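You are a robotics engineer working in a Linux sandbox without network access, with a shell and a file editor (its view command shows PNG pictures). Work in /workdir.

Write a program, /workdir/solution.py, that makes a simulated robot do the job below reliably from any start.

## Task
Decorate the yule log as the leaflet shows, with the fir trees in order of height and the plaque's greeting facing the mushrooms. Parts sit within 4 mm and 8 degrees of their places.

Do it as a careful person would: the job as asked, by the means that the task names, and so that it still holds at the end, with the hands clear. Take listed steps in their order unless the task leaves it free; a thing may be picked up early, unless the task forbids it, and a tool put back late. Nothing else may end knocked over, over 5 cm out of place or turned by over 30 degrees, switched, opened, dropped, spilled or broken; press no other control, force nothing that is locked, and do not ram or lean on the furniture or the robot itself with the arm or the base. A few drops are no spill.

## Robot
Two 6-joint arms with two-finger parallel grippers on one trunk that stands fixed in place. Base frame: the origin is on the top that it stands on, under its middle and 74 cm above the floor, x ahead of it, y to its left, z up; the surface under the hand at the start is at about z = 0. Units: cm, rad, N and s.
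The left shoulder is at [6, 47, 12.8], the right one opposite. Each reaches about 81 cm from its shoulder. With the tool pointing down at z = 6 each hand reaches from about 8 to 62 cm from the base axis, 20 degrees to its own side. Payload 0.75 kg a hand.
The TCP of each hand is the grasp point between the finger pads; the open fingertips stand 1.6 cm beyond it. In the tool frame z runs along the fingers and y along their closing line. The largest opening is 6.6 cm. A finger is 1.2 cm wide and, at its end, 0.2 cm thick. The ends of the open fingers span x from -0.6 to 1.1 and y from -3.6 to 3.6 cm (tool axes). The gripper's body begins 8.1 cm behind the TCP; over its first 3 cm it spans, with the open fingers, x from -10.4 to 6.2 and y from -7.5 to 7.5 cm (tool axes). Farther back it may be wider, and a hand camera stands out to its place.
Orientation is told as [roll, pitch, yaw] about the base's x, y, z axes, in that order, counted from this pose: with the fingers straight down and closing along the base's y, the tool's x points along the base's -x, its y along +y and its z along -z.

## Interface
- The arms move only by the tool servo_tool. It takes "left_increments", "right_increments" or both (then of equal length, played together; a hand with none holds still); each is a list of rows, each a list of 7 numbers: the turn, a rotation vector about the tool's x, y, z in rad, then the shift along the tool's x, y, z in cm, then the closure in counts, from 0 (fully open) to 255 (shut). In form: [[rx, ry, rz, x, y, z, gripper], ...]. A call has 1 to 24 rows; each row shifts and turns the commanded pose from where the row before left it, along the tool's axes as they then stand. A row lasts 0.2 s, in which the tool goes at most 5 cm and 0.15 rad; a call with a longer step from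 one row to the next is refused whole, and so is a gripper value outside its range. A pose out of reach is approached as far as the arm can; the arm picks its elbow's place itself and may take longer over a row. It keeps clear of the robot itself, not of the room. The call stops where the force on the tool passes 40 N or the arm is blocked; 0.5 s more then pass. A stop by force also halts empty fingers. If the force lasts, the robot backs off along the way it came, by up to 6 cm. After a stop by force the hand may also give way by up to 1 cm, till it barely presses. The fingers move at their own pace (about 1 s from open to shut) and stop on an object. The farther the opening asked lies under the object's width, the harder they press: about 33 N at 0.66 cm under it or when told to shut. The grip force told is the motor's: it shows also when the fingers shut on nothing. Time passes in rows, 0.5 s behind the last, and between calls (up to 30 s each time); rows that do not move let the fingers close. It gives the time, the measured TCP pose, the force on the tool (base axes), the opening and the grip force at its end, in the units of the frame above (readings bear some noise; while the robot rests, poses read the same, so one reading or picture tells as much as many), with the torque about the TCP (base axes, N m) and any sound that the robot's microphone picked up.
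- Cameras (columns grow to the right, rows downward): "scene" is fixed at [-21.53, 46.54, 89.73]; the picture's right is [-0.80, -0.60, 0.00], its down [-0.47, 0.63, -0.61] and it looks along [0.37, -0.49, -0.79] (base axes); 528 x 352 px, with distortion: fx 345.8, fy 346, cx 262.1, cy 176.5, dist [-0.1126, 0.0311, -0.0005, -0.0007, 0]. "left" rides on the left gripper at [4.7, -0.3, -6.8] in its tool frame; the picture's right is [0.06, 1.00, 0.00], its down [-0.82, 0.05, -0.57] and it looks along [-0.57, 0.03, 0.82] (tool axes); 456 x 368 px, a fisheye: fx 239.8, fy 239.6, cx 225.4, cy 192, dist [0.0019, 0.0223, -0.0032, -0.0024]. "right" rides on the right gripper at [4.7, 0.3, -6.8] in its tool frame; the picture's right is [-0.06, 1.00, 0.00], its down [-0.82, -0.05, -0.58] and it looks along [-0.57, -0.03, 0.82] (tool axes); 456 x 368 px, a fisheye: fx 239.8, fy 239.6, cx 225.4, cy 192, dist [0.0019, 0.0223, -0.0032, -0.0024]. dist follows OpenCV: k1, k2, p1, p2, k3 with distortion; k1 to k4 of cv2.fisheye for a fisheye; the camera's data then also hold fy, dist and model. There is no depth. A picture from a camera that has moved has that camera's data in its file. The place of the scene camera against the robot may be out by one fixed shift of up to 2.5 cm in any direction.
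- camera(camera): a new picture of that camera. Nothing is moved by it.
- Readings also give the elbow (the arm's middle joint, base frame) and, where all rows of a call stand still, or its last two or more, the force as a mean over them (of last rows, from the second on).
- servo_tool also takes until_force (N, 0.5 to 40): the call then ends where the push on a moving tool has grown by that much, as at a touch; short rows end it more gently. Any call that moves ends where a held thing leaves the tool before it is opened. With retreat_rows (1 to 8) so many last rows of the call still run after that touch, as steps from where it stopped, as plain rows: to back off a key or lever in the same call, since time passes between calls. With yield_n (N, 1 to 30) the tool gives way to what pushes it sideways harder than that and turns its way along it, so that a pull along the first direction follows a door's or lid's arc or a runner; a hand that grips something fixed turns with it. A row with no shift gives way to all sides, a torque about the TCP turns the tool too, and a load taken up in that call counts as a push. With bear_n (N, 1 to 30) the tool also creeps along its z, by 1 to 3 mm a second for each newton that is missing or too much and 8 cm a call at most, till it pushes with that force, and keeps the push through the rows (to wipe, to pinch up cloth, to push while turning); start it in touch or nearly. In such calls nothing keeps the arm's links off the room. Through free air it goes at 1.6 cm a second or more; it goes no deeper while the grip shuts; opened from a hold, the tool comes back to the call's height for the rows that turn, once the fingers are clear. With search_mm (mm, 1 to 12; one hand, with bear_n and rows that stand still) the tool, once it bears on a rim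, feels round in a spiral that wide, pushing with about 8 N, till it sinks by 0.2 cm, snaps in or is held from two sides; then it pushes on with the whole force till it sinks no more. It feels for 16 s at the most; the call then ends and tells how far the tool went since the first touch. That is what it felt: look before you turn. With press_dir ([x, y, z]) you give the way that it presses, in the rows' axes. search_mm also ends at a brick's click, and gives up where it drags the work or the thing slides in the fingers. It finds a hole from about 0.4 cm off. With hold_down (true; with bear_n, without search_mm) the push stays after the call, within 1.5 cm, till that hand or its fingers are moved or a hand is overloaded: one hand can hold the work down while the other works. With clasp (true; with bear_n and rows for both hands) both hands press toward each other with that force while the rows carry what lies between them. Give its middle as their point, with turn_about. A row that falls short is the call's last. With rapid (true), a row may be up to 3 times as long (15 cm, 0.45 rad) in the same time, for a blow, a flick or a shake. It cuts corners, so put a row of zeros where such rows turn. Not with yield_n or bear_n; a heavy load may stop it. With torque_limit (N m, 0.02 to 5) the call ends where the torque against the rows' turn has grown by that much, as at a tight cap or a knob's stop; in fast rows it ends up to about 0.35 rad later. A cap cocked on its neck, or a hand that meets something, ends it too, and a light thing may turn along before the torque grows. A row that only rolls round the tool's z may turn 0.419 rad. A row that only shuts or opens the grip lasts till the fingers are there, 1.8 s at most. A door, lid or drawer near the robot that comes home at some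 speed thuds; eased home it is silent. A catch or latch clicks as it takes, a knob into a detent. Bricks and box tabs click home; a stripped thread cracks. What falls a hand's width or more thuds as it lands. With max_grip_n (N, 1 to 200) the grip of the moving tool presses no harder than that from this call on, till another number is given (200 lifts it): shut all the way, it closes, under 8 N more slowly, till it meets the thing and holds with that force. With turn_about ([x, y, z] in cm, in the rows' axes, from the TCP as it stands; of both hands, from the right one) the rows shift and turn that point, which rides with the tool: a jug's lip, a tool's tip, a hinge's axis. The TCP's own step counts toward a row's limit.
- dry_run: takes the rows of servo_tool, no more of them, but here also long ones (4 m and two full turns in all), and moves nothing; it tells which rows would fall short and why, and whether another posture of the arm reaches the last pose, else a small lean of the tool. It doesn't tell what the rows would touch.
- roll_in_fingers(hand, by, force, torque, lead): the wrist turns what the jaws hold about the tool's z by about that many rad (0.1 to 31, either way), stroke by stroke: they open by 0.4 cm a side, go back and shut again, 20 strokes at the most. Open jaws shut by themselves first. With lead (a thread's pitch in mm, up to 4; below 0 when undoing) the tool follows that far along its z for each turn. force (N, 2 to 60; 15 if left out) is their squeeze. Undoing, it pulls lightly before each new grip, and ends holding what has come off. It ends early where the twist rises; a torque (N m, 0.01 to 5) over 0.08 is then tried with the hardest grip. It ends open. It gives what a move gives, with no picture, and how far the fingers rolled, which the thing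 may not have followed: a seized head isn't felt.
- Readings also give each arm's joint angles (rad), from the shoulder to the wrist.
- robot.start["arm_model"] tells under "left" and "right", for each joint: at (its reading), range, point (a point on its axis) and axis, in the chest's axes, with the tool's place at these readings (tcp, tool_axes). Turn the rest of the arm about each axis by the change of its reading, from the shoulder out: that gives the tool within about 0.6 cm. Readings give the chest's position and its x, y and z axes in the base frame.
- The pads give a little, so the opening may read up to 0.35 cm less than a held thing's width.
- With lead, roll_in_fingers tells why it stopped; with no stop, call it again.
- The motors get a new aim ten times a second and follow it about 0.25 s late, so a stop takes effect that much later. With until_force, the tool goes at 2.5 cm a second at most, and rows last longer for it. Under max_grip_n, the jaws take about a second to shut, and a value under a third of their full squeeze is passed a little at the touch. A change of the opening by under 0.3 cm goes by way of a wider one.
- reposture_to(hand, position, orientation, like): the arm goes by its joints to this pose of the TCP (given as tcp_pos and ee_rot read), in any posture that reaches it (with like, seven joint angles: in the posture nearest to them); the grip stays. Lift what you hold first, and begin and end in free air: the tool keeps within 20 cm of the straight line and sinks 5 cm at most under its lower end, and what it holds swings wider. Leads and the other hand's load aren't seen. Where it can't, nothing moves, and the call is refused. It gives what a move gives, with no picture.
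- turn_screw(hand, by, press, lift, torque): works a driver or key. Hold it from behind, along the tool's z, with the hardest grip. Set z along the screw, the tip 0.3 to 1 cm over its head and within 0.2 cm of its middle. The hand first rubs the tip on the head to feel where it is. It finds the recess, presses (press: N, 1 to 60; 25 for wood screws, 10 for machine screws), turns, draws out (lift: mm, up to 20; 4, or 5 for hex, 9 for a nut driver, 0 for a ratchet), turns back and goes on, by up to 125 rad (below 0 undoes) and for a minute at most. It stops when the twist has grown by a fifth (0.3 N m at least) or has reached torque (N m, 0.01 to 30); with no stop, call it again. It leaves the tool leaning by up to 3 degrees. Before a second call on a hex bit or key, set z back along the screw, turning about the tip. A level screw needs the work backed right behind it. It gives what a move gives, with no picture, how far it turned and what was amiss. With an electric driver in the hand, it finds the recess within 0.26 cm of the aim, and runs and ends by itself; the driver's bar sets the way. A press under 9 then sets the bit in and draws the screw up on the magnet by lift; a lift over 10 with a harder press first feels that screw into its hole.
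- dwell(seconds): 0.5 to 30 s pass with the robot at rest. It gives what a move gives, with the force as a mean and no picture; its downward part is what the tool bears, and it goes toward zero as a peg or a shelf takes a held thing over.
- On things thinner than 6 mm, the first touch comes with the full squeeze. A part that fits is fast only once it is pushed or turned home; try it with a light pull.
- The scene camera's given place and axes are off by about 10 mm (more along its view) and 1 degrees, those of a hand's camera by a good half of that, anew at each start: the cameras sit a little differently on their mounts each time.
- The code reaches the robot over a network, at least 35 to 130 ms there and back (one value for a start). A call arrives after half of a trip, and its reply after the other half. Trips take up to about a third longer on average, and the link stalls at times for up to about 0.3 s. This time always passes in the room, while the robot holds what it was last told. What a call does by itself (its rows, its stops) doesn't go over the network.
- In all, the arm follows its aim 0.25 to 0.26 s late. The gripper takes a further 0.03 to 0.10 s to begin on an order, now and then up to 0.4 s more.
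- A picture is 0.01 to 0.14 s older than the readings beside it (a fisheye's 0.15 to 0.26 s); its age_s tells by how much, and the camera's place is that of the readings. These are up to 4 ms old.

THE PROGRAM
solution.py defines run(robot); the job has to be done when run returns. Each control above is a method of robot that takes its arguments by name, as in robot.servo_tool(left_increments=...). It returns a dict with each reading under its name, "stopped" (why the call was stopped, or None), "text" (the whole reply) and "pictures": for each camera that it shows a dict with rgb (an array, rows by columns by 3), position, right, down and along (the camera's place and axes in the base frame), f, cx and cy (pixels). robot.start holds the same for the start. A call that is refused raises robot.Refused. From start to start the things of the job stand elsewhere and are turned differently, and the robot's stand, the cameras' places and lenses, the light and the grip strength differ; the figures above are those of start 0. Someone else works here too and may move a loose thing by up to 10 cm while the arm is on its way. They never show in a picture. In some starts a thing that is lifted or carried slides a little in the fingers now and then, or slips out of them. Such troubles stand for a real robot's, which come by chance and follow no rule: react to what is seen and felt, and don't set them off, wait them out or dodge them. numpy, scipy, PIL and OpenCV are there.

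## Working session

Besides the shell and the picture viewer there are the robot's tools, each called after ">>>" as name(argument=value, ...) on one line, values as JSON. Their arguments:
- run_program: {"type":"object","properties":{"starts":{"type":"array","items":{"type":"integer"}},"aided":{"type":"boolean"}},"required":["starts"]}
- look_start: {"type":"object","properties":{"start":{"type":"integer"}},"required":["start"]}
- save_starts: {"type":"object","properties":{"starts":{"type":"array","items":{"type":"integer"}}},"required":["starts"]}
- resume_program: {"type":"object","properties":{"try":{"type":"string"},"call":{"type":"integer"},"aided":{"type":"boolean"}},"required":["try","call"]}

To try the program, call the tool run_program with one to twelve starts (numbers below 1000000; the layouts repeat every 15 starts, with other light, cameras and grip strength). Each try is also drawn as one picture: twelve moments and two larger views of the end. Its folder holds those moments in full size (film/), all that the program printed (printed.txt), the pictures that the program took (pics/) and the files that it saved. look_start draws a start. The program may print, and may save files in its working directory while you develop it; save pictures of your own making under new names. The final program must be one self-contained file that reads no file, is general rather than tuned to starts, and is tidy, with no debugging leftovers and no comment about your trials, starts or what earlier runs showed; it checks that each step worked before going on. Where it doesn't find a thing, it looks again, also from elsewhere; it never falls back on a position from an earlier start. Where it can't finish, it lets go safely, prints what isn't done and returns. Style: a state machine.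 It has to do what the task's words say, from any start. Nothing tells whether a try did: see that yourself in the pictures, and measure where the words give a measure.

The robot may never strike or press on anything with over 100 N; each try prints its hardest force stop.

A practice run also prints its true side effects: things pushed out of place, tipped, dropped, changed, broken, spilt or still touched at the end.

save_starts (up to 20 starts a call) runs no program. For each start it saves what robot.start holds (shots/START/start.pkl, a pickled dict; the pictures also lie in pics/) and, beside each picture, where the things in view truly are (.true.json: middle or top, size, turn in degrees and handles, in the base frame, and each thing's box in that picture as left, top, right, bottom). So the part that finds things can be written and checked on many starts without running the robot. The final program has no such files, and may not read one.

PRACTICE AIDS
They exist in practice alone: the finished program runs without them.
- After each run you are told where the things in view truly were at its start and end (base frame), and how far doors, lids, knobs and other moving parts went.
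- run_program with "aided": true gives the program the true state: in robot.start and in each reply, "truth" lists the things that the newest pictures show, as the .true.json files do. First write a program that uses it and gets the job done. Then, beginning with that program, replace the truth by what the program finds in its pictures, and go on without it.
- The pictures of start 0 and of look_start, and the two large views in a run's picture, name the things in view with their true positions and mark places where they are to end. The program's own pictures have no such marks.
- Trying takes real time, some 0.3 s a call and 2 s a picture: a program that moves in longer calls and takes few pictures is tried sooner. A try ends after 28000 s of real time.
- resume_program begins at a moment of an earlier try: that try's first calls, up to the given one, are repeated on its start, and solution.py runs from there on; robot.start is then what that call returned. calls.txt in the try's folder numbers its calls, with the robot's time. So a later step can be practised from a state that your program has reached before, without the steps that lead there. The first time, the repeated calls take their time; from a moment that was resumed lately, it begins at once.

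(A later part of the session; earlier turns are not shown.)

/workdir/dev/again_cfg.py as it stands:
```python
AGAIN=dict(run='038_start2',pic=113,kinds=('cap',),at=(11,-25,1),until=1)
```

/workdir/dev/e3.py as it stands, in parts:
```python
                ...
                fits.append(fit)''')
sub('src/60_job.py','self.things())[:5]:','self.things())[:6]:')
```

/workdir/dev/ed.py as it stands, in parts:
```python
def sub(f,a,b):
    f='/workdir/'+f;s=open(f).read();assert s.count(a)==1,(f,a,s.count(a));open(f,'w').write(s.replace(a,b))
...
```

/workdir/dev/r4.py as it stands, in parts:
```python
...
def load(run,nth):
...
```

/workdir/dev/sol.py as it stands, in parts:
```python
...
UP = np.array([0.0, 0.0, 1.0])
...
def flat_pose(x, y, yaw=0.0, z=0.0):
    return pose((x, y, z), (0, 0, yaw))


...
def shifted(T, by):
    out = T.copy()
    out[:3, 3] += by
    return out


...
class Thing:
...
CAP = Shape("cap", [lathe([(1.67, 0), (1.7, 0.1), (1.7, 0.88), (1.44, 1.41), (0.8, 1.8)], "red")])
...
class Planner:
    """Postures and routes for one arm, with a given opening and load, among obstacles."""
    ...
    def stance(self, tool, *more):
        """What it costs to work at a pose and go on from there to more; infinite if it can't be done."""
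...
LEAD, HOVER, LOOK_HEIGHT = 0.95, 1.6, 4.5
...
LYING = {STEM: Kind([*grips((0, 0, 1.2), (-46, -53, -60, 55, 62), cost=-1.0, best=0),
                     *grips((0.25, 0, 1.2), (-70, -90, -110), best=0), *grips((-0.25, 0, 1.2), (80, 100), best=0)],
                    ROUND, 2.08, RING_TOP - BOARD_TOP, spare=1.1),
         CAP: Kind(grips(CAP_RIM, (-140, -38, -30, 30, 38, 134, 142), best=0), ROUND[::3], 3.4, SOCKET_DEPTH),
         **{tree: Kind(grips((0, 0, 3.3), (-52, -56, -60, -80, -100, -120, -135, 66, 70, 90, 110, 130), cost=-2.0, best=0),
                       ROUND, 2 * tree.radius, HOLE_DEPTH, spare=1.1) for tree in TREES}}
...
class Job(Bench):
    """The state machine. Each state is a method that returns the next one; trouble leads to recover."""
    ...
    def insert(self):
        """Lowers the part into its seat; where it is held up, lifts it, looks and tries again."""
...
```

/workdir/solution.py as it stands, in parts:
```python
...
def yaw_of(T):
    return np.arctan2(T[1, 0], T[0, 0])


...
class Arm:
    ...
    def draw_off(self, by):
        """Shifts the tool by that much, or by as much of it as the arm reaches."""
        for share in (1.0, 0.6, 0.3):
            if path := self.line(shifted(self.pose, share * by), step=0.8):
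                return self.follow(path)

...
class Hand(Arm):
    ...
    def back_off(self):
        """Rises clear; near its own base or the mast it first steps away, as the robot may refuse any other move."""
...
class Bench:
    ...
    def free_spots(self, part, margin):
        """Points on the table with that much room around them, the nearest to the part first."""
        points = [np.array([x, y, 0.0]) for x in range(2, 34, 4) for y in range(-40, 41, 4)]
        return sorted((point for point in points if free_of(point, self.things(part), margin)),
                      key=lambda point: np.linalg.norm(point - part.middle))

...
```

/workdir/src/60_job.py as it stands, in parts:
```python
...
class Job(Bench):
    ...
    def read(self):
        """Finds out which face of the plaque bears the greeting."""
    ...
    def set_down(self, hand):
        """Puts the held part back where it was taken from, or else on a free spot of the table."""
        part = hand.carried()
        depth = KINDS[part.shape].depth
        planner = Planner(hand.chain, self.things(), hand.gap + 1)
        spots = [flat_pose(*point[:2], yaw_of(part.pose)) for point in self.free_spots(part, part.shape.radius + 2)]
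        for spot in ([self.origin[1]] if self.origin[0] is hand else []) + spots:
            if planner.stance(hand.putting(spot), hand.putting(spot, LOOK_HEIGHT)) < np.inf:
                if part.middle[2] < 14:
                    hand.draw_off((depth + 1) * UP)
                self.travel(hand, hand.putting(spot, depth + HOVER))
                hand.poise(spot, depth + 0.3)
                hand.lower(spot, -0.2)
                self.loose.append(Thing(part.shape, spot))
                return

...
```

```bash
cd /workdir && grep -v "^    fit" runs/043_start2/trace.txt | cut -c1-170 | sed -n 14,120p
```

```text
  pic 5 right tcp [ 13.54 -24.01  11.13] gap 6.61
== choose left cap cpu 11 t 1372.1
== fetch right cap cpu 15 t 1372.1
  move right 8 by [-2.07 -2.93 -3.91] miss mm [ 1.37  0.15 -0.51] deg 0.4
  pic 6 right tcp [ 11.56 -27.05   7.18] gap 5.6 believed [ 10.93 -25.37   1.52] truth cap [12.0, -25.0, 1.5] yaw 87.0 tilt 120
  move right 2 by [-0.3   0.67 -2.2 ] miss mm [ 0.35 -0.99 -0.46] deg 0.3
  pic 7 right tcp [ 11.29 -26.62   4.92] gap 5.6 believed [ 10.97 -25.44   1.49] truth cap [12.0, -25.0, 1.5] yaw 87.0 tilt 120
  move right 2 by [-0.23  0.83 -2.1 ] miss mm [-0.35  1.55  0.72] deg 0.5
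  move right 1 by [ 0.03 -0.15 -0.07] miss mm [0.03 0.57 1.4 ] deg 0.3
  move right 1 by [-0.   -0.06 -0.14] miss mm [-0.21 -1.23  0.26] deg 0.6
  move right 1 by [ 0.02  0.12 -0.03] miss mm [ 0.37 -1.31  0.35] deg 0.5
  pic 8 right tcp [ 11.11 -26.07   2.85] gap 3.26 believed [ 10.96 -25.59   1.43] truth cap [11.9, -25.0, 1.5] yaw 86.0 tilt 120
  move right 3 by [-0.   -0.    1.92] miss mm [-1.65 -0.6   2.2 ] deg 0.3
== hand_over right cap cpu 16 t 1405.5
  move right 16 by [ 4.22 30.46 18.71] miss mm [6.17 1.38 5.15] deg 1.3
  pic 9 right tcp [15.8   4.37 24.16] gap 3.26 believed [14.85  5.43 23.64] truth cap [16.0, 6.0, 23.1] yaw -95.0 tilt 79
  move left 9 by [ -5.44 -24.48   0.68] miss mm [ 0.01  4.56 -6.57] deg 1.5
  pic 10 left tcp [12.01  9.73 25.06] gap 5.64 believed [ 10.95 -25.44   1.43] truth cap [11.6, -22.6, 0.9] yaw 90.0 tilt 0
  move left 2 by [ 1.78 -2.4  -1.  ] miss mm [ 0.11  1.4  -2.78] deg 0.5
  move left 1 by [-0.01 -0.14  0.28] miss mm [ 0.33  0.58 -1.3 ] deg 0.2
  move left 1 by [-0.03 -0.06  0.13] miss mm [ 0.66 -0.01  0.69] deg 0.4
  pic 11 left tcp [13.84  7.27 24.16] gap 5.64 believed [ 10.95 -25.44   1.43] truth cap [11.6, -22.6, 0.9] yaw 90.0 tilt 0
  move left 1 by [ 0.63 -0.99 -0.76] miss mm [-0.26 -1.86 -1.81] deg 0.2
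  move left 1 by [0.03 0.19 0.18] miss mm [ 0.11 -0.29 -1.42] deg 0.3
  move left 1 by [-0.01  0.03  0.14] miss mm [ 0.06 -0.19 -0.68] deg 0.3
  pic 12 left tcp [14.46  6.21 23.34] gap 3.3 believed [15.    5.74 23.05] truth cap [15.9, 6.0, 23.1] yaw -94.0 tilt 79
  move right 1 by [0. 0. 0.] miss mm [-0.73  0.67  0.33] deg 0.2
  move right 3 by [ 2.45 -3.25  1.91] miss mm [ 3.52  0.95 -0.94] deg 0.6
  move right 12 by [ -0.76 -35.24   0.01] miss mm [-5.56  1.23 -1.5 ] deg 1.0
== carry right cap cpu 17 t 1443.3
  !! ["left hand out of reach, approached as far as the arm can: row 6 (row 6: the arm would meet the robot's body; short by 0.7 cm and 0.0 rad)"]
  move left 19 by [ -4.21 -17.14 -16.03] miss mm [ 1.5  -1.24 21.75] deg 0.8
## TROUBLE carry the left arm was stopped: out of reach
== recover right cap cpu 18 t 1451.2
  move right 1 by [0. 0. 0.] miss mm [-0.69  0.19 -0.5 ] deg 0.4
  move left 1 by [0. 0. 0.] miss mm [-0.37  0.32 -2.36] deg 0.3
  move left 6 by [0.  0.  4.5] miss mm [ -0.04   1.58 -10.33] deg 1.2
  move left 15 by [ 7.69 44.84 13.34] miss mm [ 4.56  1.1  -1.17] deg 0.4
== choose right cap cpu 19 t 1464.3
== search left cap cpu 19 t 1464.3
  move right 6 by [-8.41  6.7  -6.84] miss mm [ 0.94  2.1  -1.22] deg 1.0
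  pic 13 right tcp [  8.97 -26.96  18.82] gap 6.57
  move right 12 by [4.46 0.67 0.13] miss mm [-0.08 -0.3  -1.92] deg 0.4
  pic 14 right tcp [ 13.48 -26.47  18.77] gap 6.57
  move right 20 by [-3.01  3.72  0.17] miss mm [ 0.27 -0.75  0.23] deg 0.3
  pic 15 right tcp [ 10.61 -22.88  18.97] gap 6.57
  move right 8 by [-6.65  1.17 -0.03] miss mm [1.12 0.75 1.13] deg 0.6
  pic 16 right tcp [  4.05 -21.68  19.07] gap 6.57
  move right 12 by [ 4.45  0.77 -0.12] miss mm [-0.89  0.91 -1.02] deg 0.3
  pic 17 right tcp [  8.46 -21.    18.83] gap 6.57
  move right 18 by [-3.99  3.18  0.12] miss mm [1.22 0.37 0.02] deg 0.4
  pic 18 right tcp [  4.7  -17.8   18.96] gap 6.57
  move right 7 by [ 2.47  7.3  -7.81] miss mm [ 1.75 -1.14  0.64] deg 0.5
  pic 19 right tcp [  7.35 -10.64  11.23] gap 6.57
  move right 13 by [ 5.24  1.09 -0.08] miss mm [0.86 0.96 1.93] deg 0.6
  pic 20 right tcp [12.71 -9.6  11.34] gap 6.57
  move right 22 by [-3.2   1.69  0.3 ] miss mm [-0.33 -0.88 -0.14] deg 0.1
  pic 21 right tcp [ 9.59 -8.04 11.64] gap 6.57
== choose left cap cpu 36 t 1542.2
== fetch right cap cpu 40 t 1542.2
  move right 3 by [-1.01 -0.6  -3.75] miss mm [1.68 0.63 0.72] deg 0.1
  pic 22 right tcp [ 8.83 -8.6   8.09] gap 5.56 believed [ 9.3  -8.83  2.61] truth cap [10.3, -8.5, 2.5] yaw 77.0 tilt 38
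  move right 2 by [ 0.22 -0.36 -2.51] miss mm [-0.36  0.21 -0.26] deg 0.3
  pic 23 right tcp [ 9.14 -8.97  5.58] gap 5.56 believed [ 9.38 -8.85  2.55] truth cap [10.3, -8.5, 2.5] yaw 77.0 tilt 38
  move right 2 by [ 0.29 -0.25 -2.1 ] miss mm [ 0.53 -1.47  1.12] deg 0.1
  move right 1 by [-0.05  0.15 -0.11] miss mm [-0.37  0.64  0.83] deg 0.0
  pic 24 right tcp [ 9.53 -9.23  3.6 ] gap 3.31 believed [ 9.52 -8.9   2.65] truth cap [10.3, -8.4, 2.6] yaw 79.0 tilt 37
  move right 3 by [ 0.   -0.    1.92] miss mm [-1.25  0.3   1.  ] deg 0.2
== carry right cap cpu 41 t 1571.1
  move right 31 by [ 0.35 -2.41  1.46] miss mm [-0.02  1.   -2.19] deg 0.9
  pic 25 right tcp [  9.91 -11.64   6.89] gap 3.31 believed [ 10.62 -11.05   6.37] truth cap [11.4, -10.5, 6.4] yaw 17.0 tilt 3 onlog [-5.1 -8.2  6.4]
    => onlog [-5.06 -8.27  6.39] lean 1.5
  move right 1 by [ 0.02 -0.26 -0.42] miss mm [-0.6   0.97  0.69] deg 0.5
== insert right cap cpu 44 t 1589.9
  move right 2 by [ 0.06 -0.1  -0.47] miss mm [ 0.06 -0.07 -0.66] deg 0.2
  pic 26 right tcp [ 10.08 -12.03   6.02] gap 3.31 believed [ 10.79 -11.43   5.52] truth cap [11.6, -10.9, 5.6] yaw 16.0 tilt 3 onlog [-4.9 -8.6  5.6]
    => onlog [-4.94 -8.66  5.55] lean 0.5
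  move right 1 by [-0.1   0.13 -0.26] miss mm [0.43 0.6  0.61] deg 0.2
  move right 1 by [-0.04 -0.06 -0.13] miss mm [-0.04 -1.11 -0.46] deg 0.4
  move right 1 by [0.   0.11 0.05] miss mm [ 0.07 -0.69 -0.03] deg 0.3
  move right 1 by [-0.01  0.07  0.  ] miss mm [0.79 0.17 0.78] deg 0.3
  move right 1 by [-0.08 -0.02 -0.08] miss mm [-0.96 -0.73 -0.43] deg 0.5
  move right 1 by [0.1  0.07 0.04] miss mm [-1.31 -1.1   0.16] deg 0.3
  move right 2 by [ 0.13  0.11 -0.32] miss mm [0.14 0.62 2.69] deg 0.4
  move right 3 by [-0.01 -0.06 -0.59] miss mm [0.59 0.09 1.11] deg 0.4
  move right 2 by [-0.06 -0.01 -0.43] miss mm [0.7  0.63 0.64] deg 0.3
  move right 2 by [-0.07 -0.06 -0.38] miss mm [0.26 0.8  2.9 ] deg 0.5
== release right cap cpu 44 t 1611.1
  move right 1 by [0. 0. 0.] miss mm [-0.83 -0.46 -0.27] deg 0.4
  move right 6 by [ 0.  -0.   4.5] miss mm [1.56 0.34 0.79] deg 0.5
== verify right cap cpu 44 t 1616.6
  pic 27 right tcp [ 10.33 -11.91   9.4 ] gap 4.41 believed [ 10.71 -11.29   4.26] truth cap [11.6, -10.8, 4.3] yaw 17.0 tilt 0 onlog [-4.9 -8.5  4.3]
== choose right cap cpu 45 t 1616.6
```

```bash
cd /workdir && cat src/50_bench.py
```

```text
# ---------------------------------------------------------------- the bench

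HANDOVER_COST, PARKING_COST, HOPELESS = 5, 5, 100
TABLE = Thing(None)
HOLDERS = {RACK: ([PLATE, PLATE, PLAQUE], RACK_PITCH, RACK_FLOOR), BLOCK: (TREES, BLOCK_PITCH, 0.6)}


class Move:
    """One grip on a part: the hand, the grip in the part's frame, the part's poses before and after, and its seat."""

    def __init__(self, cost, hand, grip, source, target, seat=None):
        self.cost, self.hand, self.grip, self.source, self.target, self.seat = cost, hand, grip, source, target, seat


def cost_of(moves):
    return sum(move.cost for move in moves) if moves else HOPELESS


class Bench:
    """What is known to stand where, and how the hands get about among it."""

    def __init__(self, robot):
        self.hands = [Hand(robot, "left"), Hand(robot, "right")]
        self.mast, self.log, self.leaflet = Thing(MAST), Thing(LOG), None
        self.fixtures = [self.mast, Thing(WALL),
                         *(Thing(ARM_BASE, flat_pose(*hand.chain.points[0, :2])) for hand in self.hands)]
        self.steps = leaflet_steps(self.log)
        self.seats = [seat for step in self.steps for seat in step]
        self.holders, self.loose = [], []
        self.shunned = []

    def things(self, *without):
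        placed = [seat.part for seat in self.seats if seat.part]
        return [thing for thing in (*self.fixtures, self.log, self.leaflet, *self.holders, *self.loose, *placed)
                if thing is not None and thing not in without]

    def other(self, hand):
        return self.hands[hand is self.hands[0]]

    def lacking(self, shape):
        """How many parts of a shape are still needed and not known to be anywhere."""
        return (sum(seat.shape is shape and not seat.part for seat in self.seats)
                - sum(part.shape is shape for part in self.loose))

    # ------------------------------------------------------------ keeping track

    def see_seat(self, picture, seat, others=()):
        """A seat's pose as this picture shows it, or None; that is what counts for the hand that took the picture."""
        anchor = seat.anchor
        others, near = [*self.things(anchor), *others], anchor.pose
        for reach in (0, 1.5, 11):
            if reach:
                near = slid([picture], anchor, reach, 0.25 + reach / 25, np.radians(np.arange(-3, 4) * (1 + reach / 2)), others)[0]
            fit = Fit(picture, Thing(anchor.shape, near), (0.4, 0.4, 0.25, 0.006, 0.006, 0.02), (10, 6, 4, 3, 2, 2),
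                      others, pivot=near @ pose(seat.local[:3, 3]))
            if fit.holds(30, 0.55):
                anchor.pose = upright(fit.pose)
                for filled in (other for other in self.seats if other.part):
                    filled.part.pose = filled.pose
                return fit.pose @ seat.local
        return None

    def see_holder(self, pictures, shape, sought):
        """Finds the rack or the block anew, with what it holds; a part that is not sought may be in it unseen."""
        contents, pitch, floor = HOLDERS[shape]
        old = [holder for holder in self.holders if holder.shape is shape]
        held = [part for part in self.loose if any(holder.distance(part.pose[:3, 3]) < 0.5 for holder in old)]
        holder = find_holder(pictures, shape, self.things(*old, *held))
        if holder is None:
            return
        self.loose = [part for part in self.loose if part not in held]
        self.holders = [holder, *(other for other in self.holders if other not in old)]
        wanted = [kind for kind in set(contents) for _ in range(self.lacking(kind))]
        self.loose += find_in_holder(pictures, holder, wanted, pitch, floor, self.things(holder))
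        for before, part in itertools.product(old, held):
            turn = flat_pose(0, 0, np.pi * (holder.pose[:3, 0] @ before.pose[:3, 0] < 0))
            part.pose = holder.pose @ turn @ inverse(before.pose) @ part.pose
            if part.shape not in sought and self.lacking(part.shape) > 0 and free_of(part.middle, self.loose, 0.5):
                self.loose.append(part)

    def take_stock(self, pictures, shapes):
        """Brings the holders, and the parts of these shapes that stand in them or on the table, up to date."""
        for shape, (contents, _, _) in HOLDERS.items():
            if sought := [kind for kind in shapes if kind in contents]:
                self.see_holder(pictures, shape, sought)
        for shape in {STEM, CAP} & set(shapes):
            old = [part for part in self.loose if part.shape is shape and part.stands]
            found = find_standing(pictures, shape, self.things(*old))
            self.loose = found + [part for part in self.loose if part not in old or (
                all(np.linalg.norm(part.middle - new.middle) > 2 * shape.radius for new in found)
                and sum(picture.sees(part.middle[None], self.things(part))[0] for picture in pictures) < 2)]

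    # ------------------------------------------------------------ moving about

    def travel(self, hand, goal):
        other = self.other(hand)
        obstacles = self.things() + body_of(other.chain, other.q, other.gap) + ([other.carried()] if other.load else [])
        end = hand.chain.posture(goal)
        path = None if end is None else Planner(hand.chain, obstacles, hand.gap, hand.load).route(
            hand.q, end, 2.5 if hand.load else 3.5)
        if path is None:
            raise Trouble(f"the {hand.name} arm finds no clear way")
        hand.follow(path)

    def rest(self, hand):
        rest = hand.chain.viewpoint(*REST)
        if np.linalg.norm(hand.pose[:3, 3] - rest[:3, 3]) > 3:
            self.travel(hand, rest)

    def look_at(self, point, headings, tilt, distance):
        """Pictures of a point, one along about each heading (degrees) for which an empty hand finds a place."""
        pictures = []
        for heading in headings:
            options = []
            for hand in (hand for hand in self.hands if not hand.load):
                planner = Planner(hand.chain, self.things(), FULL_GAP)
                for turn, lean, back in itertools.product((0, -25, 25), (0, -15, -30), (0, 4)):
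                    view = grip(point, tilt + lean, heading + turn) @ pose((0, 0, -distance - back))
                    cost = planner.stance(view, shifted(view, -UP), shifted(view, 2 * UP))
                    options.append((cost + abs(turn) / 60 - lean / 30 + back / 10 - hand.chain.side * point[1] / 8, hand, view))
            for cost, hand, view in sorted(options, key=lambda option: option[0])[:3]:
                if cost < np.inf:
                    with contextlib.suppress(Trouble):
                        self.rest(self.other(hand))
                        self.travel(hand, view)
                        hand.set_gap(FULL_GAP)
                        pictures.append(hand.look())
                        break
        return pictures

    # ------------------------------------------------------------ planning

    def stances(self, kind, poses, way, gap, obstacles):
        """For each hand and grip: the least cost of going the tool's way at one of a part's poses, and that pose."""
        planners = {hand: Planner(hand.chain, obstacles, gap) for hand in self.hands}

        def cost(hand, at, grip):
            tried = sum(who is hand and np.abs(inverse(tool) @ at @ grip - np.eye(4)).max(axis=0) @ (1, 1, 1, 0.1) < 0.8
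                        for who, tool in self.shunned)
            slope = 0 if kind.half else at[2, 1]
            return planners[hand].stance(*way(at, grip)) + 3 * tried + 20 * slope ** 2

        return {hand: [min(((cost(hand, at, grip), at) for at in poses), key=lambda pair: pair[0], default=(np.inf, None))
                       for _, grip in kind.grips] for hand in self.hands}

    def picks(self, part, obstacles):
        def way(at, grip):
            above, _, around, closing = way_to(part, at, grip)
            return [closing, above] + ([] if part.stands else [around, shifted(closing, 2.5 * UP)])

        kind = kind_of(part)
        return self.stances(kind, alike(part), way, kind.open_gap, obstacles)

    def places(self, kind, seat, obstacles, onward=0.0):
        """As stances, for putting a part into a seat; each entry also names the seat."""
        def way(at, grip):
            entering = at @ kind.entering(grip) @ grip
            return [at @ grip, shifted(at @ grip, LOOK_HEIGHT * UP)] + [
                shifted(entering, by) for by in ((kind.depth - 0.6) * UP, seat.aside + (kind.depth + HOVER) * UP) if kind.half]

        poses = alike(Thing(seat.shape, seat.pose))
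        if seat.anchor is TABLE and kind is LYING.get(seat.shape) and lean_of(seat.pose) < 0.01:
            poses = [T @ resting(seat.shape, lean) for T in poses[::2] for lean in (-SELF_RIGHTING, 0, SELF_RIGHTING)]
        return {hand: [(cost + onward, at, seat) for cost, at in options]
                for hand, options in self.stances(kind, poses, way, kind.loose_gap, obstacles).items()}

    def meeting(self, shape, giver, taker, given, taken, obstacles):
        """The cheapest pose in the air at which one hand can take the part from the other."""
        gap, best = KINDS[shape].open_gap, (np.inf, None)
        giving = Planner(giver.chain, obstacles, gap)
        aloft = pose(11 * UP)
        if shape is CAP:
            aloft = pose(23 * UP) @ inverse(link_pose(0 * UP, -given[:3, 2] - taken[:3, 2]))
        for x, y, yaw in itertools.product((15, 19), (-5, 5), np.radians(np.arange(0, 360, 30))):
            at = flat_pose(x, y, yaw) @ aloft
            cost = giving.stance(at @ given, at @ given @ DRAWN_BACK)
            if cost < best[0]:
                body = body_of(giver.chain, giver.chain.posture(at @ given), gap)
                cost += Planner(taker.chain, obstacles + body, gap).stance(at @ taken, at @ taken @ DRAWN_BACK)
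                best = min(best, (cost, at), key=lambda pair: pair[0])
        return best

    def handover(self, part, picks, places):
        """The two moves that bring a part to its seat by way of both hands, or None."""
        kind, options = kind_of(part), []
        if not kind.half and kind is not LYING[CAP]:
            return None
        gap = kind.width + 0.9
        skin = np.vstack([PALM_SKIN, *(apply(finger.pose, finger.shape.skin(0.8)) for finger in fingers_of(np.eye(4), gap))])
        for giver in self.hands:
            taker = self.other(giver)
            for (i, (_, given)), (j, (cost, taken)), turn in itertools.product(enumerate(kind.grips), enumerate(kind.grips), kind.turns):
                cost += picks[giver][i][0] + places[taker][j][0] + 0.2 * kind.grips[i][0]
                if cost < np.inf:
                    points = apply(turn @ taken, skin)
                    apart = min(thing.distance(points).min() for thing in (Thing(PALM, given), *fingers_of(given, gap)))
                    if apart > 1.0:
                        options.append((cost + max(2.5 - apart, 0), giver, taker, i, j, turn))
        for cost, giver, taker, i, j, turn in sorted(options, key=lambda option: option[0])[:8]:
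            given, taken = kind.grips[i][1], turn @ kind.grips[j][1]
            extra, at = self.meeting(part.shape, giver, taker, given, taken, self.things(part))
            if at is not None:
                _, target, seat = places[taker][j]
                return [Move(cost, giver, given, picks[giver][i][1], at),
                        Move(extra + HANDOVER_COST, taker, taken, at, target @ inverse(turn), seat)]
        return None

    def single(self, kind, picks, places):
        """The cheapest way to bring a part from one pose to another in one grip."""
        return min((Move(cost + pick[0] + place[0], hand, grip, pick[1], *place[1:]) for hand in self.hands
                    for (cost, grip), pick, place in zip(kind.grips, picks[hand], places[hand])),
                   key=lambda move: move.cost)

    def free_spots(self, part, margin):
        """Points on the table with that much room around them, the nearest to the part first."""
        points = [np.array([x, y, 0.0]) for x in range(2, 34, 4) for y in range(-40, 41, 4)]
        return sorted((point for point in points if free_of(point, self.things(part), margin)),
                      key=lambda point: np.linalg.norm(point - part.middle))

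    def spots(self, part):
        """Where a part can be put down between two grips: the places where it stands, and those where it lies."""
        shape, table = part.shape, self.free_spots(part, 4.0)[:36:3]
        standing = [Seat(shape.kind, shape, TABLE, pose(point)) for point in table if shape in (STEM, CAP)]
        for holder in self.holders:
            contents, pitch, floor = HOLDERS[holder.shape]
            for k, turn in itertools.product((-1, 0, 1), TWO_WAYS if shape in contents else ()):
                spot = Seat(shape.kind, shape, holder, flat_pose(0, k * pitch, turn, floor))
                if all(other.distance(spot.pose[:3, 3]) > 1.5 for other in self.loose if other is not part):
                    standing.append(spot)
        if kind_of(part) is KINDS[shape] or shape is CAP:
            return [standing]
        return [standing, [Seat(shape.kind, shape, TABLE, pose(point, yaw * UP) @ resting(shape, LYING_LEAN[shape]))
                           for point in table for yaw in ROUND[::4]]]

    def parking(self, part, picks, seat):
        """A move to a place from which the part can be gripped better, or None."""
        kind, obstacles = kind_of(part), self.things(part)
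        places = {either: self.places(either, seat, obstacles) for either in {kind, KINDS[part.shape]}}
        for spots in self.spots(part):
            before = dict(places)
            for spot in spots:
                parked = Thing(part.shape, spot.pose)
                onward = self.single(kind_of(parked), self.picks(parked, obstacles), before[kind_of(parked)]).cost
                if parked.stands and not part.stands:
                    onward = min(onward, HOPELESS / 4)
                if onward < np.inf:
                    there = self.places(kind, spot, obstacles, onward + PARKING_COST)
                    places[kind] = {hand: [min(pair, key=lambda place: place[0]) for pair in zip(there[hand], places[kind][hand])]
                                    for hand in self.hands}
            move = self.single(kind, picks, places[kind])
            if move.cost < np.inf:
                return [move]
        return None

    def plan(self, parts, seats):
        """The part to take next, of some that rest alike, and the moves that bring it to one of the seats or nearer."""
        kind = kind_of(parts[0])
        picks = {part: self.picks(part, self.things(part)) for part in parts}
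        places = {seat: self.places(kind, seat, self.things(*parts)) for seat in seats}
        ways = {}
        for part, seat in itertools.product(parts, seats):
            move = self.single(kind, picks[part], places[seat])
            passed = self.handover(part, picks[part], places[seat]) if move.cost > HANDOVER_COST else None
            ways[part, seat] = min(passed, [move], key=cost_of)
        count = min(len(parts), len(seats))
        pairs = min((list(zip(some, chosen)) for some in itertools.permutations(parts, count)
                     for chosen in itertools.combinations(seats, count)),
                    key=lambda pairs: sum(cost_of(ways[pair]) for pair in pairs))
        part, seat = max(pairs, key=lambda pair: cost_of(ways[pair]) if ways[pair] else -1)
        return part, ways[part, seat] or self.parking(part, picks[part], seat)
```

```bash
cd /workdir && cat src/40_planning.py; cat dev/again.py dev/res.py
```

```text
# ---------------------------------------------------------------- keeping clear

LINK = Shape("link", [lathe([(3.2, -2), (3.2, 32)], sides=8)])
PALM_SKIN, LINK_SKIN = PALM.skin(1.4), LINK.skin(3.0)
FINGER_SKIN = FINGERS[1].skin(0.8)
# The robot refuses to bring a hand, as its joints read, near the mast or into this zone around its own base.
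BASE_ZONE = Shape("base zone", [lathe([(12.15, 0), (12.15, 9.3)], sides=8)])
TRAVEL_ROOM, LEAST_ROOM, AMPLE_ROOM = 1.8, 0.3, 1.4
REST = (18, 34, 26, -60, -5)


def link_pose(a, b):
    axis = np.cross(UP, b - a)
    return pose(a, unit(axis) * np.arctan2(np.linalg.norm(axis), (b - a)[2]))


def body_of(chain, q, gap):
    """An arm as things that the other arm keeps clear of."""
    tool, _, joints = chain.frames(q + chain.errors(q))
    return [*fingers_of(tool, gap), Thing(PALM, tool), Thing(LINK, link_pose(joints[2], joints[4]))]


class Planner:
    """Postures and routes for one arm, with a given opening and load, among obstacles."""

    def __init__(self, chain, obstacles, gap, load=None):
        self.chain, self.obstacles = chain, obstacles
        fingers = FINGER_SKIN + (0, gap / 2, 0)
        cargo = np.zeros((0, 3)) if load is None else apply(load.pose, load.shape.skin(0.8))
        self.hand = np.vstack([fingers, fingers * (1, -1, 1), PALM_SKIN])
        self.points = np.vstack([cargo, self.hand])
        self.zones = [(Thing(BASE_ZONE, flat_pose(*chain.points[0, :2], np.pi / 8)), 0.0), (Thing(MAST), 0.9)]
        self.allowance = np.r_[np.interp(self.points[:, 2], (-16, -7, 0, 1.6), (2.0, 1.3, 0.45, 0.25)),
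                               np.full(len(LINK_SKIN), 2.5)]

    def room(self, q, allowance):
        """For the robot's own rule, the table and each obstacle: its distance from the arm, in allowances."""
        tool, _, joints = self.chain.frames(q + self.chain.errors(q))
        points = np.vstack([apply(tool, self.points), apply(link_pose(joints[2], joints[4]), LINK_SKIN)])
        allowance = np.broadcast_to(allowance, len(points))
        read = apply(self.chain.read_pose(q), self.hand)
        apart = min(zone.distance(read).min() - margin for zone, margin in self.zones)
        out = [LEAST_ROOM + (0.02 + 0.7 * apart if apart > 0 else max(0.02 + 0.05 * apart, 0) + min(apart + 0.4, 0)),
               (points[:, 2] / allowance).min()]
        for thing in self.obstacles:
            away = points - apply(thing.pose, thing.shape.centre)
            near = np.einsum("ij,ij->i", away, away) < (thing.shape.extent + 3.5) ** 2
            out.append((thing.distance(points[near]) / allowance[near]).min() if near.any() else AMPLE_ROOM)
        return np.minimum(out, AMPLE_ROOM)

    def stance(self, tool, *more):
        """What it costs to work at a pose and go on from there to more; infinite if it can't be done."""
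        q = self.chain.posture(tool) if tool[2, 2] < -0.25 else None
        if q is None:
            return np.inf
        rooms, strain = [], 0.0
        for T in (tool, *more):
            q = self.chain.solve_true(T, q)
            if q is None or not self.chain.allows(q, 0.12) or q[2] < 0.45:
                return np.inf
            rooms.append(self.room(q, self.allowance))
            if rooms[-1].min() < LEAST_ROOM:
                return np.inf
            stretch = 2 * max(0.9 - q[2], 0) ** 2 + (max(0.72 - q[2], 0) / 0.07) ** 2
            strain = max(strain, stretch + max(0.7 - q[4], 0) + 0.02 * q[5] ** 2 + 0.1 * q[3] ** 2)
        least = np.min(rooms, axis=0)
        return strain + (np.square(AMPLE_ROOM - least) / np.minimum(1.5 * least, 1)).sum()

    def waypoints(self, start, end):
        ends = [self.chain.true_pose(q) for q in (start, end)]
        shifts = [rise * UP for rise in (2.5, 5, 8, 12, 17)] + [(x, y, 2.5) for x, y in ((-5, 0), (-3, 5), (-3, -5), (4, 0))]
        found = [self.chain.solve_true(shifted(T, shift), q) for T, q in zip(ends, (start, end)) for shift in shifts]
        rest = self.chain.viewpoint(*REST)
        found.append(self.chain.posture(rest))
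        for T in (*ends, self.chain.true_pose((start + end) / 2), rest):
            for place in itertools.product((13, 19), self.chain.side * np.array([6, 16, 26]), (17, 24)):
                found.append(self.chain.posture(shifted(T, place - T[:3, 3])))
        return [q for q in found if q is not None and self.chain.allows(q)]

    def route(self, start, end, step):
        """Joint readings, about step apart at the hand, of a short way that keeps clear; None if there is none."""
        nodes = np.array([start, end, *self.waypoints(start, end)])
        places = np.array([self.chain.true_pose(q)[:3, 3] for q in nodes])
        lengths = np.maximum(np.linalg.norm(places[:, None] - places, axis=2), 14 * np.abs(nodes[:, None] - nodes).max(axis=2))
        costs = lengths + 4 + 0.1 * (places[:, 2:] + places[:, 2])
        tight = np.array([self.room(q, TRAVEL_ROOM) for q in (start, end)])

        def between(a, b, spacing):
            return np.linspace(nodes[a], nodes[b], int(lengths[a, b] / spacing) + 2)[1:]

        def is_clear(q):
            off = np.linalg.norm(places[:2] - self.chain.true_pose(q)[:3, 3], axis=1, keepdims=True)
            return np.all(self.room(q, TRAVEL_ROOM) >= np.minimum((tight - 0.15 + 0.06 * off).min(axis=0), 1.0))

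        checked = set()
        while True:
            total, before = dijkstra(costs, indices=0, return_predecessors=True)
            if np.isinf(total[1]):
                return None
            legs, node = [], 1
            while node:
                legs.insert(0, (before[node], node))
                node = before[node]
            for a, b in legs:
                if (a, b) not in checked and not all(is_clear(q) for q in between(a, b, 1.5)):
                    costs[a, b] = costs[b, a] = np.inf
                    break
                checked.add((a, b))
            else:
                return [q for a, b in legs for q in (*between(a, b, step), nodes[b])]


# ---------------------------------------------------------------- grips and seats

CONTACT = np.array([0.32, 0.0, 1.15])
ROUND, TWO_WAYS, ONE_WAY = np.radians(np.arange(0, 360, 10)), (0.0, np.pi), (0.0,)
HOLE_DEPTH, SLOT_DEPTH, SOCKET_DEPTH = 2.38, 1.2, 0.72
LEAD, HOVER, LOOK_HEIGHT = 0.95, 1.6, 4.5


def grip(point, tilt, heading=0):
    """The tool's pose in a part's frame, with the pads closing on that point."""
    return tool_pose(point, heading, tilt) @ pose(-CONTACT)


def grips(point, tilts, heading=0, cost=0.0, best=25):
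    """Grips with their costs; best is the tilt at which the camera has the best view of the held part."""
    return [(cost + ((tilt - best) / 35) ** 2, grip(point, tilt, heading)) for tilt in tilts]


def round_grips(above, tilts, best=25):
    """Grips on a round part that keep the fingertips above that height."""
    return [option for tilt, angle in zip(tilts, np.radians(tilts))
            for option in grips((0, 0, above + 0.47 * np.cos(angle) + 0.5 * abs(np.sin(angle))), [tilt], best=best)]


class Kind:
    """How a shape is handled: its grips, the turns that change nothing, its width between the pads,
    how deep it goes into its seat and, if it is flat, half its length."""

    def __init__(self, grips, turns, width, depth, half=0.0, spare=2.2):
        self.grips, self.width, self.depth, self.half = grips, width, depth, half
        self.turns = [flat_pose(0, 0, turn) for turn in turns]
        self.open_gap, self.loose_gap = min(width + spare, FULL_GAP), width + 1.0

    def entering(self, grip, inward=0.3, lean=1.0):
        """How the part stands against its seat as it enters: a flat one leads with the corner that the camera sees."""
        if not self.half:
            return np.eye(4)
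        near = np.sign(apply(grip, (4.5, 0, -7))[0])
        corner = np.array([near * self.half, 0, 0])
        return pose(corner - (near * inward, 0, 0), (0, near * lean * LEAD / self.half / 2, 0)) @ pose(-corner)


TILTS, FINE_TILTS = (-15, -5, 5, 15, 25, 35), (-25, -15, -5, 1, 5, 9, 15, 25, 35)
KINDS = {PLATE: Kind(grips((-2.9, 0, 7.15), range(5, 56, 10)) + grips((2.9, 0, 7.15), (-25, -15), cost=1.0),
                     TWO_WAYS, 0.6, 1.24, 4.0),
         PLAQUE: Kind(grips((-0.6, 0, 2.6), TILTS) + grips((0.6, 0, 2.6), TILTS, 180), ONE_WAY, 0.5, SLOT_DEPTH, 3.05),
         STEM: Kind(round_grips(0.8, FINE_TILTS), ROUND, 2.08, RING_TOP - BOARD_TOP),
         CAP: Kind(round_grips(0.15, FINE_TILTS), ROUND, 3.4, SOCKET_DEPTH),
         **{tree: Kind(round_grips(2.62, (5, 15, 25, 33, 40), best=45), ROUND, 2 * tree.radius, HOLE_DEPTH)
            for tree in TREES}}
# A round part that lies is taken at a slant, so that the hand can tilt it upright; a cap on its back takes both hands.
LYING = {STEM: Kind([*grips((0, 0, 1.2), (-46, -53, -60, 55, 62), cost=-1.0, best=0),
                     *grips((0.25, 0, 1.2), (-70, -90, -110), best=0), *grips((-0.25, 0, 1.2), (80, 100), best=0)],
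                    ROUND, 2.08, RING_TOP - BOARD_TOP, spare=1.1),
         CAP: Kind(grips(CAP_RIM, (-140, -38, -30, 30, 38, 134, 142), best=0), ROUND[::3], 3.4, SOCKET_DEPTH),
         **{tree: Kind(grips((0, 0, 3.3), (-52, -56, -60, -80, -100, -120, -135, 66, 70, 90, 110, 130), cost=-2.0, best=0),
                       ROUND, 2 * tree.radius, HOLE_DEPTH, spare=1.1) for tree in TREES}}
LYING_LEAN, SELF_RIGHTING = {STEM: np.pi / 2, **{tree: 1.91 for tree in TREES}}, 0.3
DRAWN_BACK = pose((0, 0, -LOOK_HEIGHT))


def kind_of(part):
    return LYING[part.shape] if lean_of(part.pose) > 0.6 and part.shape in LYING else KINDS[part.shape]


def resting(shape, lean):
    """The pose of a round shape that touches the table with its axis leaning by that much."""
    turned = pose(turn=(0, lean, 0))
    lowest = min(apply(turned, solid.corners)[:, 2].min() for solid in shape.solids)
    return shifted(turned, (-np.sin(lean) * shape.height / 2, 0, -lowest))


def alike(part):
    """The poses that all describe the part as it rests, as far as a grip may start from them."""
    if part.shape is PLATE and not part.stands:
        return [T for T in part.pose @ SQUARE if abs(T[2, 0]) < 0.35 and T[2, 2] > -0.1]
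    return [T for T in part.pose @ KINDS[part.shape].turns if abs(T[2, 1]) < 0.45]


def raised(plate):
    """A leaning plate's pose after it has been tipped up about its lower edge far enough to be gripped."""
    lean = np.arctan2(abs(plate[2, 1]), plate[2, 2])
    return plate @ pose(turn=(np.sign(plate[2, 1]) * (np.clip(lean - 0.44, 0, 0.78) - lean), 0, 0))


def way_to(part, at, grip):
    """The tool's poses on its way to a part: for two looks, with the fingers around it, and with it in their grip.

    A leaning plate is pinched by its upper edge and then tipped up until it lies flush between the pads.
    """
    around = closing = at @ grip
    if part.stands:
        return [shifted(closing, LOOK_HEIGHT * UP), shifted(closing, 1.5 * UP), around, closing]
    if part.shape is PLATE:
        edge, closing = (0, -0.3 * np.sign(at[2, 1]), PLATE.height), raised(at) @ grip
        aside = 0.8 * np.sign(at[2, 1]) * raised(at)[:3, 1]
        around = shifted(closing, apply(at, edge) - apply(raised(at), edge) + aside)
    return [around @ DRAWN_BACK, around @ pose((0, 0, -2.2)), around, closing]


class Seat:
    """The place of one part, in the frame of its anchor, and the side from which the part comes down to it."""

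    def __init__(self, name, shape, anchor, local, aside=(0, 0, 0)):
        self.name, self.shape, self.anchor, self.local = name, shape, anchor, local
        self.aside, self.part = np.array(aside, float), None

    @property
    def pose(self):
        return self.anchor.pose @ self.local


def leaflet_steps(log):
    """The seats, grouped by the leaflet's steps and in their order."""
    sides = ("left", "middle", "right")
    return [[Seat(f"{name} end plate", PLATE, log, flat_pose(LOG_X, side * GROOVE_Y, 0, BOARD_TOP), (0, 0.9 * side, 0))
             for name, side in (("left", 1), ("right", -1))],
            *([Seat(f"{name} fir tree", tree, log, flat_pose(LOG_X, y, 0, LOG_TOP - HOLE_DEPTH))]
              for name, tree, y in zip(("tall", "medium", "small"), TREES, HOLES_Y)),
            [Seat("plaque", PLAQUE, log, flat_pose(LOG_X, SLOT_Y, -np.pi / 2, LOG_TOP - SLOT_DEPTH))],
            [Seat(f"{name} stem", STEM, log, flat_pose(*at, 0, BOARD_TOP)) for name, at in zip(sides, RINGS)],
            [Seat(f"{name} cap", CAP, log, flat_pose(*at, 0, BOARD_TOP + STEM.height - SOCKET_DEPTH))
             for name, at in zip(sides, RINGS)]]

# dev: goes on with the state machine from a picture of an earlier traced run (needs res.py and trace.py)
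def run(robot):
    D,P,job,things=resumed(_Spy(robot),AGAIN['run'],AGAIN['pic']);DEV['job']=job
    job.log.pose=[t for t in things if t.shape is LOG][0].pose;job.leaflet=[t for t in things if t.shape is LEAFLET][0]
    job.holders=[t for t in things if t.shape in HOLDERS];job.mast.pose=[t for t in things if t.shape is MAST][0].pose
    job.loose=[t for t in things if t.shape in KINDS and t.pose[2,3]>-10]
    for s in job.seats:
        near=[t for t in job.loose if t.shape is s.shape and np.linalg.norm(t.pose[:3,3]-s.pose[:3,3])<.8]
        if near: s.part=near[0];job.loose.remove(near[0])
        elif s.shape.kind not in AGAIN['kinds']: s.part=Thing(s.shape,flat_pose(0,0,0,-50));s.local=flat_pose(0,0,0,-50)
    job.last_seen=np.array(AGAIN['at']);job.inspections=9;state=job.choose;t0=time.process_time()
    try:
        while state:
            DEV['state'] = state.__name__; _say('==', state.__name__, job.seat.name if job.seat else '', f'cpu {time.process_time()-t0:.0f} t', DEV['time'])
            if state==job.choose and sum(s.shape.kind in AGAIN['kinds'] and bool(s.part) for s in job.seats)>=AGAIN['until']: break
            try: state = state()
            except (Trouble, robot.Refused) as e:
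                _say('## TROUBLE', state.__name__, e); print(state.__name__, str(e)[-60:])
                state = None if state == job.finish else job.recover
    except Exception:
        _say(traceback.format_exc()); print(traceback.format_exc()[-300:])
    open('trace.txt', 'w').write('\n'.join(DEV['log']) + '\n')
    pickle.dump(dict(start=D['start'], pics=DEV['pics'], moves=DEV['moves'], cal=D['cal']), open('log.pkl', 'wb'))
import pickle
np.set_printoptions(precision=2,suppress=True,linewidth=200)
def resumed(robot,run,n):
    D=pickle.load(open(f'/workdir/runs/{run}/log.pkl','rb'));now=robot.start;P=D['pics'][n]
    class Fake:
        start=D['start']
        def __getattr__(s,k): return getattr(robot,k)
    job=Job(Fake())
    for h in job.hands:
        h.eye.mount,h.eye.gain,h.chain.calibration=D['cal'][h.name]
        h.q,h.gap=(P['q'],P['gap']) if h.name==P['hand'] else P['other']
        h.aim=P['aim'] if h.name==P['hand'] else h.q.copy()
        h.closure=int(round(255*np.clip(1-h.gap/FULL_GAP,0,1)))
        st=[m[4] for m in D['moves'] if m[0]==h.name]; h.friction.state=st[-1].copy(); h.friction.doubt*=.2
    things=[Thing(eval(s),T) for s,T in P['things']]
    return D,P,job,things
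def tell(robot,h,tag,near):
    r=robot.camera(camera='scene');ts=[x for x in r['truth'] if 'plate' in x['name']]
    if not ts or min(np.linalg.norm(np.array(x['centre'])-near) for x in ts)>4.5:
        r=robot.camera(camera=h.name);ts=[x for x in r['truth'] if 'plate' in x['name']]
    t=min(ts,key=lambda x:np.linalg.norm(np.array(x['centre'])-near))
    print(tag,h.pose[:3,3],h.gap,t['centre'],t['yaw'],t['tilt'],t['foot_top_z'])
```

```bash
cd /workdir && cat > dev/sd1.py <<'EOF'
import sys,pickle
sys.path.insert(0,'/workdir/dev')
from sol import *
np.set_printoptions(precision=2,suppress=True,linewidth=200)
D=pickle.load(open('/workdir/runs/043_start2/log.pkl','rb'))
class Fake: start=D['start']
job=Job(Fake())
P=D['pics'][12]
print(P.keys())
for h in job.hands:
    h.eye.mount,h.eye.gain,h.chain.calibration=D['cal'][h.name]
things=[Thing(eval(s),T) for s,T in P['things']]
h=job.hands[0]
pl=Planner(h.chain,things,4.3)
for c,g in LYING[CAP].grips:
    tilt=np.degrees(np.arccos(-g[2,2]))
    out=[]
    for z in (0,0.3,0.6,0.9):
        n=0
        for yaw in np.radians(np.arange(0,360,60)):
            for p in [(10,20),(6,12),(14,16),(26,12)]:
                s=flat_pose(*p,yaw,z)
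                n+=pl.stance(s@g,shifted(s@g,LOOK_HEIGHT*UP))<np.inf
        out.append(n)
    print(round(tilt),out)
EOF
python3 dev/sd1.py; sed -n 1,86p src/10_geometry.py
```

```text
dict_keys(['data', 'hand', 'q', 'aim', 'gap', 'truth', 'state', 'seat', 'things', 'load', 'other', 'fits'])
140 [0, 0, 0, 0]
38 [0, np.int64(1), np.int64(1), np.int64(1)]
30 [0, np.int64(1), np.int64(1), np.int64(1)]
30 [0, np.int64(3), np.int64(3), np.int64(4)]
38 [0, np.int64(2), np.int64(2), np.int64(2)]
134 [0, 0, 0, 0]
142 [0, 0, 0, 0]
"""Decorates the yule log: end plates, fir trees, plaque, mushroom stems, mushroom caps.

Lengths are in cm and angles in rad unless a name says degrees. A pose is a 4 x 4 matrix.
"""
import contextlib
import itertools

import cv2
import numpy as np
from scipy.optimize import differential_evolution, least_squares
from scipy.sparse.csgraph import dijkstra
from scipy.spatial import ConvexHull
from scipy.spatial.transform import Rotation


class Trouble(Exception):
    """A step did not work; the state machine decides what follows."""


# ---------------------------------------------------------------- poses

TOOL_DOWN = np.diag([-1.0, 1.0, -1.0, 1.0])
UP = np.array([0.0, 0.0, 1.0])


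def pose(shift=(0, 0, 0), turn=(0, 0, 0)):
    T = np.eye(4)
    T[:3, :3] = cv2.Rodrigues(np.array(turn, float))[0]
    T[:3, 3] = shift
    return T


def flat_pose(x, y, yaw=0.0, z=0.0):
    return pose((x, y, z), (0, 0, yaw))


def from_twist(v):
    return pose(v[:3], v[3:6])


def to_twist(T):
    return np.r_[T[:3, 3], Rotation.from_matrix(T[:3, :3]).as_rotvec()]


def inverse(T):
    out = np.eye(4)
    out[:3, :3] = T[:3, :3].T
    out[:3, 3] = -T[:3, :3].T @ T[:3, 3]
    return out


def apply(T, points):
    return np.asarray(points, float) @ T[:3, :3].T + T[:3, 3]


def shifted(T, by):
    out = T.copy()
    out[:3, 3] += by
    return out


def yaw_of(T):
    return np.arctan2(T[1, 0], T[0, 0])


def lean_of(T):
    return np.arccos(np.clip(T[2, 2], -1, 1))


def wrap(angle):
    return (angle + np.pi) % (2 * np.pi) - np.pi


def unit(v):
    v = np.asarray(v, float)
    return v / (np.linalg.norm(v, axis=-1, keepdims=True) + 1e-12)


def variances(deviations):
    return np.diag(np.square(deviations))


def tool_pose(point, heading_deg, tilt_deg=0.0):
    """Fingers down and leaning by tilt towards the heading, the way that the camera looks."""
    heading, tilt = np.radians([heading_deg, tilt_deg])
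    return pose(point, (0, 0, heading)) @ pose(turn=(0, -tilt, 0)) @ TOOL_DOWN
```

```bash
cd /workdir && cat runs/025_start100/printed.txt; grep -n "def upright" -A8 src/*.py; grep -n "def stands" -B1 -A6 src/*.py; grep -n "def free_of" -A6 src/*.py; cat dev/ed.py; grep -l "out of reach" runs/*/printed.txt | while read f; do echo $f $(grep -c "out of reach" $f) $(grep "out of reach" $f | cut -c1-14 | sort | uniq -c | tr '\n' ' '); done | tail -30
```

```text
fetch: the left arm was stopped: out of reach
The yule log is decorated.
src/35_finding.py:13:def upright(T, height=0.0):
src/35_finding.py-14-    return flat_pose(T[0, 3], T[1, 3], yaw_of(T), height)
src/35_finding.py-15-
src/35_finding.py-16-
src/35_finding.py-17-def search_log(picture, others=()):
src/35_finding.py-18-    """The log's pose from one picture, with nothing known of its place."""
src/35_finding.py-19-    gold = [points for points in blobs(picture, "gold", BOARD_TOP) if len(points) > 250 and on_table(points).all()]
src/35_finding.py-20-    if not gold:
src/35_finding.py-21-        return None
src/15_shapes.py-107-    @property
src/15_shapes.py:108:    def stands(self):
src/15_shapes.py-109-        return lean_of(self.pose) < 0.01
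src/15_shapes.py-110-
src/15_shapes.py-111-    def distance(self, points):
src/15_shapes.py-112-        local = apply(inverse(self.pose), points)
src/15_shapes.py-113-        return np.min([solid.distance(local) for solid in self.shape.bulk], axis=0)
src/15_shapes.py-114-
src/35_finding.py:98:def free_of(point, things, margin=0.0):
src/35_finding.py-99-    return bool(on_table(point)) and all(thing.distance(point) > margin for thing in things)
src/35_finding.py-100-
src/35_finding.py-101-
src/35_finding.py-102-def find_holder(pictures, shape, others):
src/35_finding.py-103-    """The rack or the block, by its colour and outline; it may be turned end for end."""
src/35_finding.py-104-    best = None
def sub(f,a,b):
    f='/workdir/'+f;s=open(f).read();assert s.count(a)==1,(f,a,s.count(a));open(f,'w').write(s.replace(a,b))
def cut(f,a,b,new):
    "replace from a up to (not including) b"
    f='/workdir/'+f;s=open(f).read();assert s.count(a)==1,(f,a,s.count(a));i=s.index(a);j=len(s) if b is None else s.index(b,i+1);open(f,'w').write(s[:i]+new+s[j:])
runs/016_start34/printed.txt 1 1 fetch right st
runs/016_start40/printed.txt 4 2 fetch left cap 2 fetch middle c
runs/016_start41/printed.txt 3 3 fetch right ca
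runs/020_start55/printed.txt 8 1 fetch right st 7 recover right
runs/022_start55/printed.txt 1 1 the left arm w
runs/023_start55/printed.txt 1 1 fetch right st
runs/025_start100/printed.txt 1 1 fetch: the lef
runs/037_start70/printed.txt 1 1 fetch right st
runs/043_start2/printed.txt 1 1 carry the left
```

```bash
cd /workdir/dev && python3 - <<'EOF'
from ed import *
sub('src/60_job.py','''        spots = [flat_pose(*point[:2], yaw_of(part.pose)) for point in self.free_spots(part, part.shape.radius + 2)]
''','''        spots = [flat_pose(*point[:2], yaw_of(part.pose) + turn, rise) for rise, turn, point in
                 itertools.product((0, 0.4), (0, 1, -1), self.free_spots(part, part.shape.radius + 2))]
''')
sub('src/60_job.py','''                    hand.draw_off((depth + 1) * UP)
                self.travel''','''                    with contextlib.suppress(Trouble):
                        hand.draw_off((depth + 1) * UP)
                    hand.back_off()
                self.travel''')
EOF
cd /workdir && ./build.sh dev/res.py dev/trace.py dev/again.py dev/again_cfg.py && python3 -c "import ast;ast.parse(open('solution.py').read())"
```

```text
(no output)
```

>>> resume_program(try="038_start2", call=546, aided=true)

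```text
start 2: the program ran to its end; ended at 1554 s after 104 calls; force stops 0; side effects: none; picture: runs/044_start2/film.png
truly, at the start (base frame, cm): chocolate end plate middle [17.2, 30.7, 4.6], turned -84.0 degrees; chocolate end plate middle [17.8, 25.2, 4.6], turned -84.0 degrees; greeting plaque middle [18.5, 19.7, 2.7], turned 6.0 degrees; tall fir tree middle [25.6, -36.2, 4.8], turned 69.0 degrees; medium fir tree middle [23.3, -42.3, 4.3], turned 69.0 degrees; small fir tree middle [28.0, -30.0, 3.9], turned 69.0 degrees; mushroom stem middle [1.1, 22.3, 1.7], turned 116.0 degrees; mushroom cap middle [11.6, -22.5, 0.9], turned 89.0 degrees; mushroom stem middle [4.9, 28.8, 1.7], turned 110.0 degrees; mushroom cap middle [10.2, -31.1, 0.9], turned 109.0 degrees; mushroom stem middle [1.7, 11.7, 1.7], turned 85.0 degrees; mushroom cap middle [4.2, -31.7, 0.9], turned 69.0 degrees; yule log leaflet middle [36.8, 0.6, 14.5], turned -91.0 degrees; yule log middle [16.5, -2.2, 3.8], turned -90.0 degrees; chocolate rack middle [17.8, 25.2, 0.9], turned -84.0 degrees; tree block middle [25.6, -36.2, 1.5], turned -111.0 degrees
truly, at the end (base frame, cm): chocolate end plate middle [17.2, 30.7, 4.6], turned -84.0 degrees; chocolate end plate middle [17.8, 25.2, 4.6], turned -84.0 degrees; greeting plaque middle [18.5, 19.7, 2.7], turned 6.0 degrees; tall fir tree middle [19.1, 7.1, 9.4], turned 5.0 degrees; medium fir tree middle [13.6, -38.6, 1.6], turned 37.0 degrees; small fir tree middle [19.1, -2.5, 8.5], turned -130.0 degrees; mushroom stem middle [11.5, 6.3, 2.5], turned 34.0 degrees; mushroom cap middle [11.6, -22.5, 0.9], turned 90.0 degrees; mushroom stem middle [11.2, 0.2, 2.5], turned -105.0 degrees; mushroom cap middle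 [3.5, 12.1, 0.9], turned 82.0 degrees; mushroom stem middle [11.5, -10.7, 2.5], turned 104.0 degrees; mushroom cap middle [11.6, -10.8, 4.3], turned 180.0 degrees; yule log middle [16.5, -2.3, 3.8], turned -90.0 degrees; yule log leaflet middle [36.8, 0.6, 14.5], turned -91.0 degrees; chocolate rack middle [17.8, 25.2, 0.9], turned -84.0 degrees; tree block middle [25.8, -36.2, 1.5], turned -110.0 degrees
carry the left arm was stopped: out of reach
```

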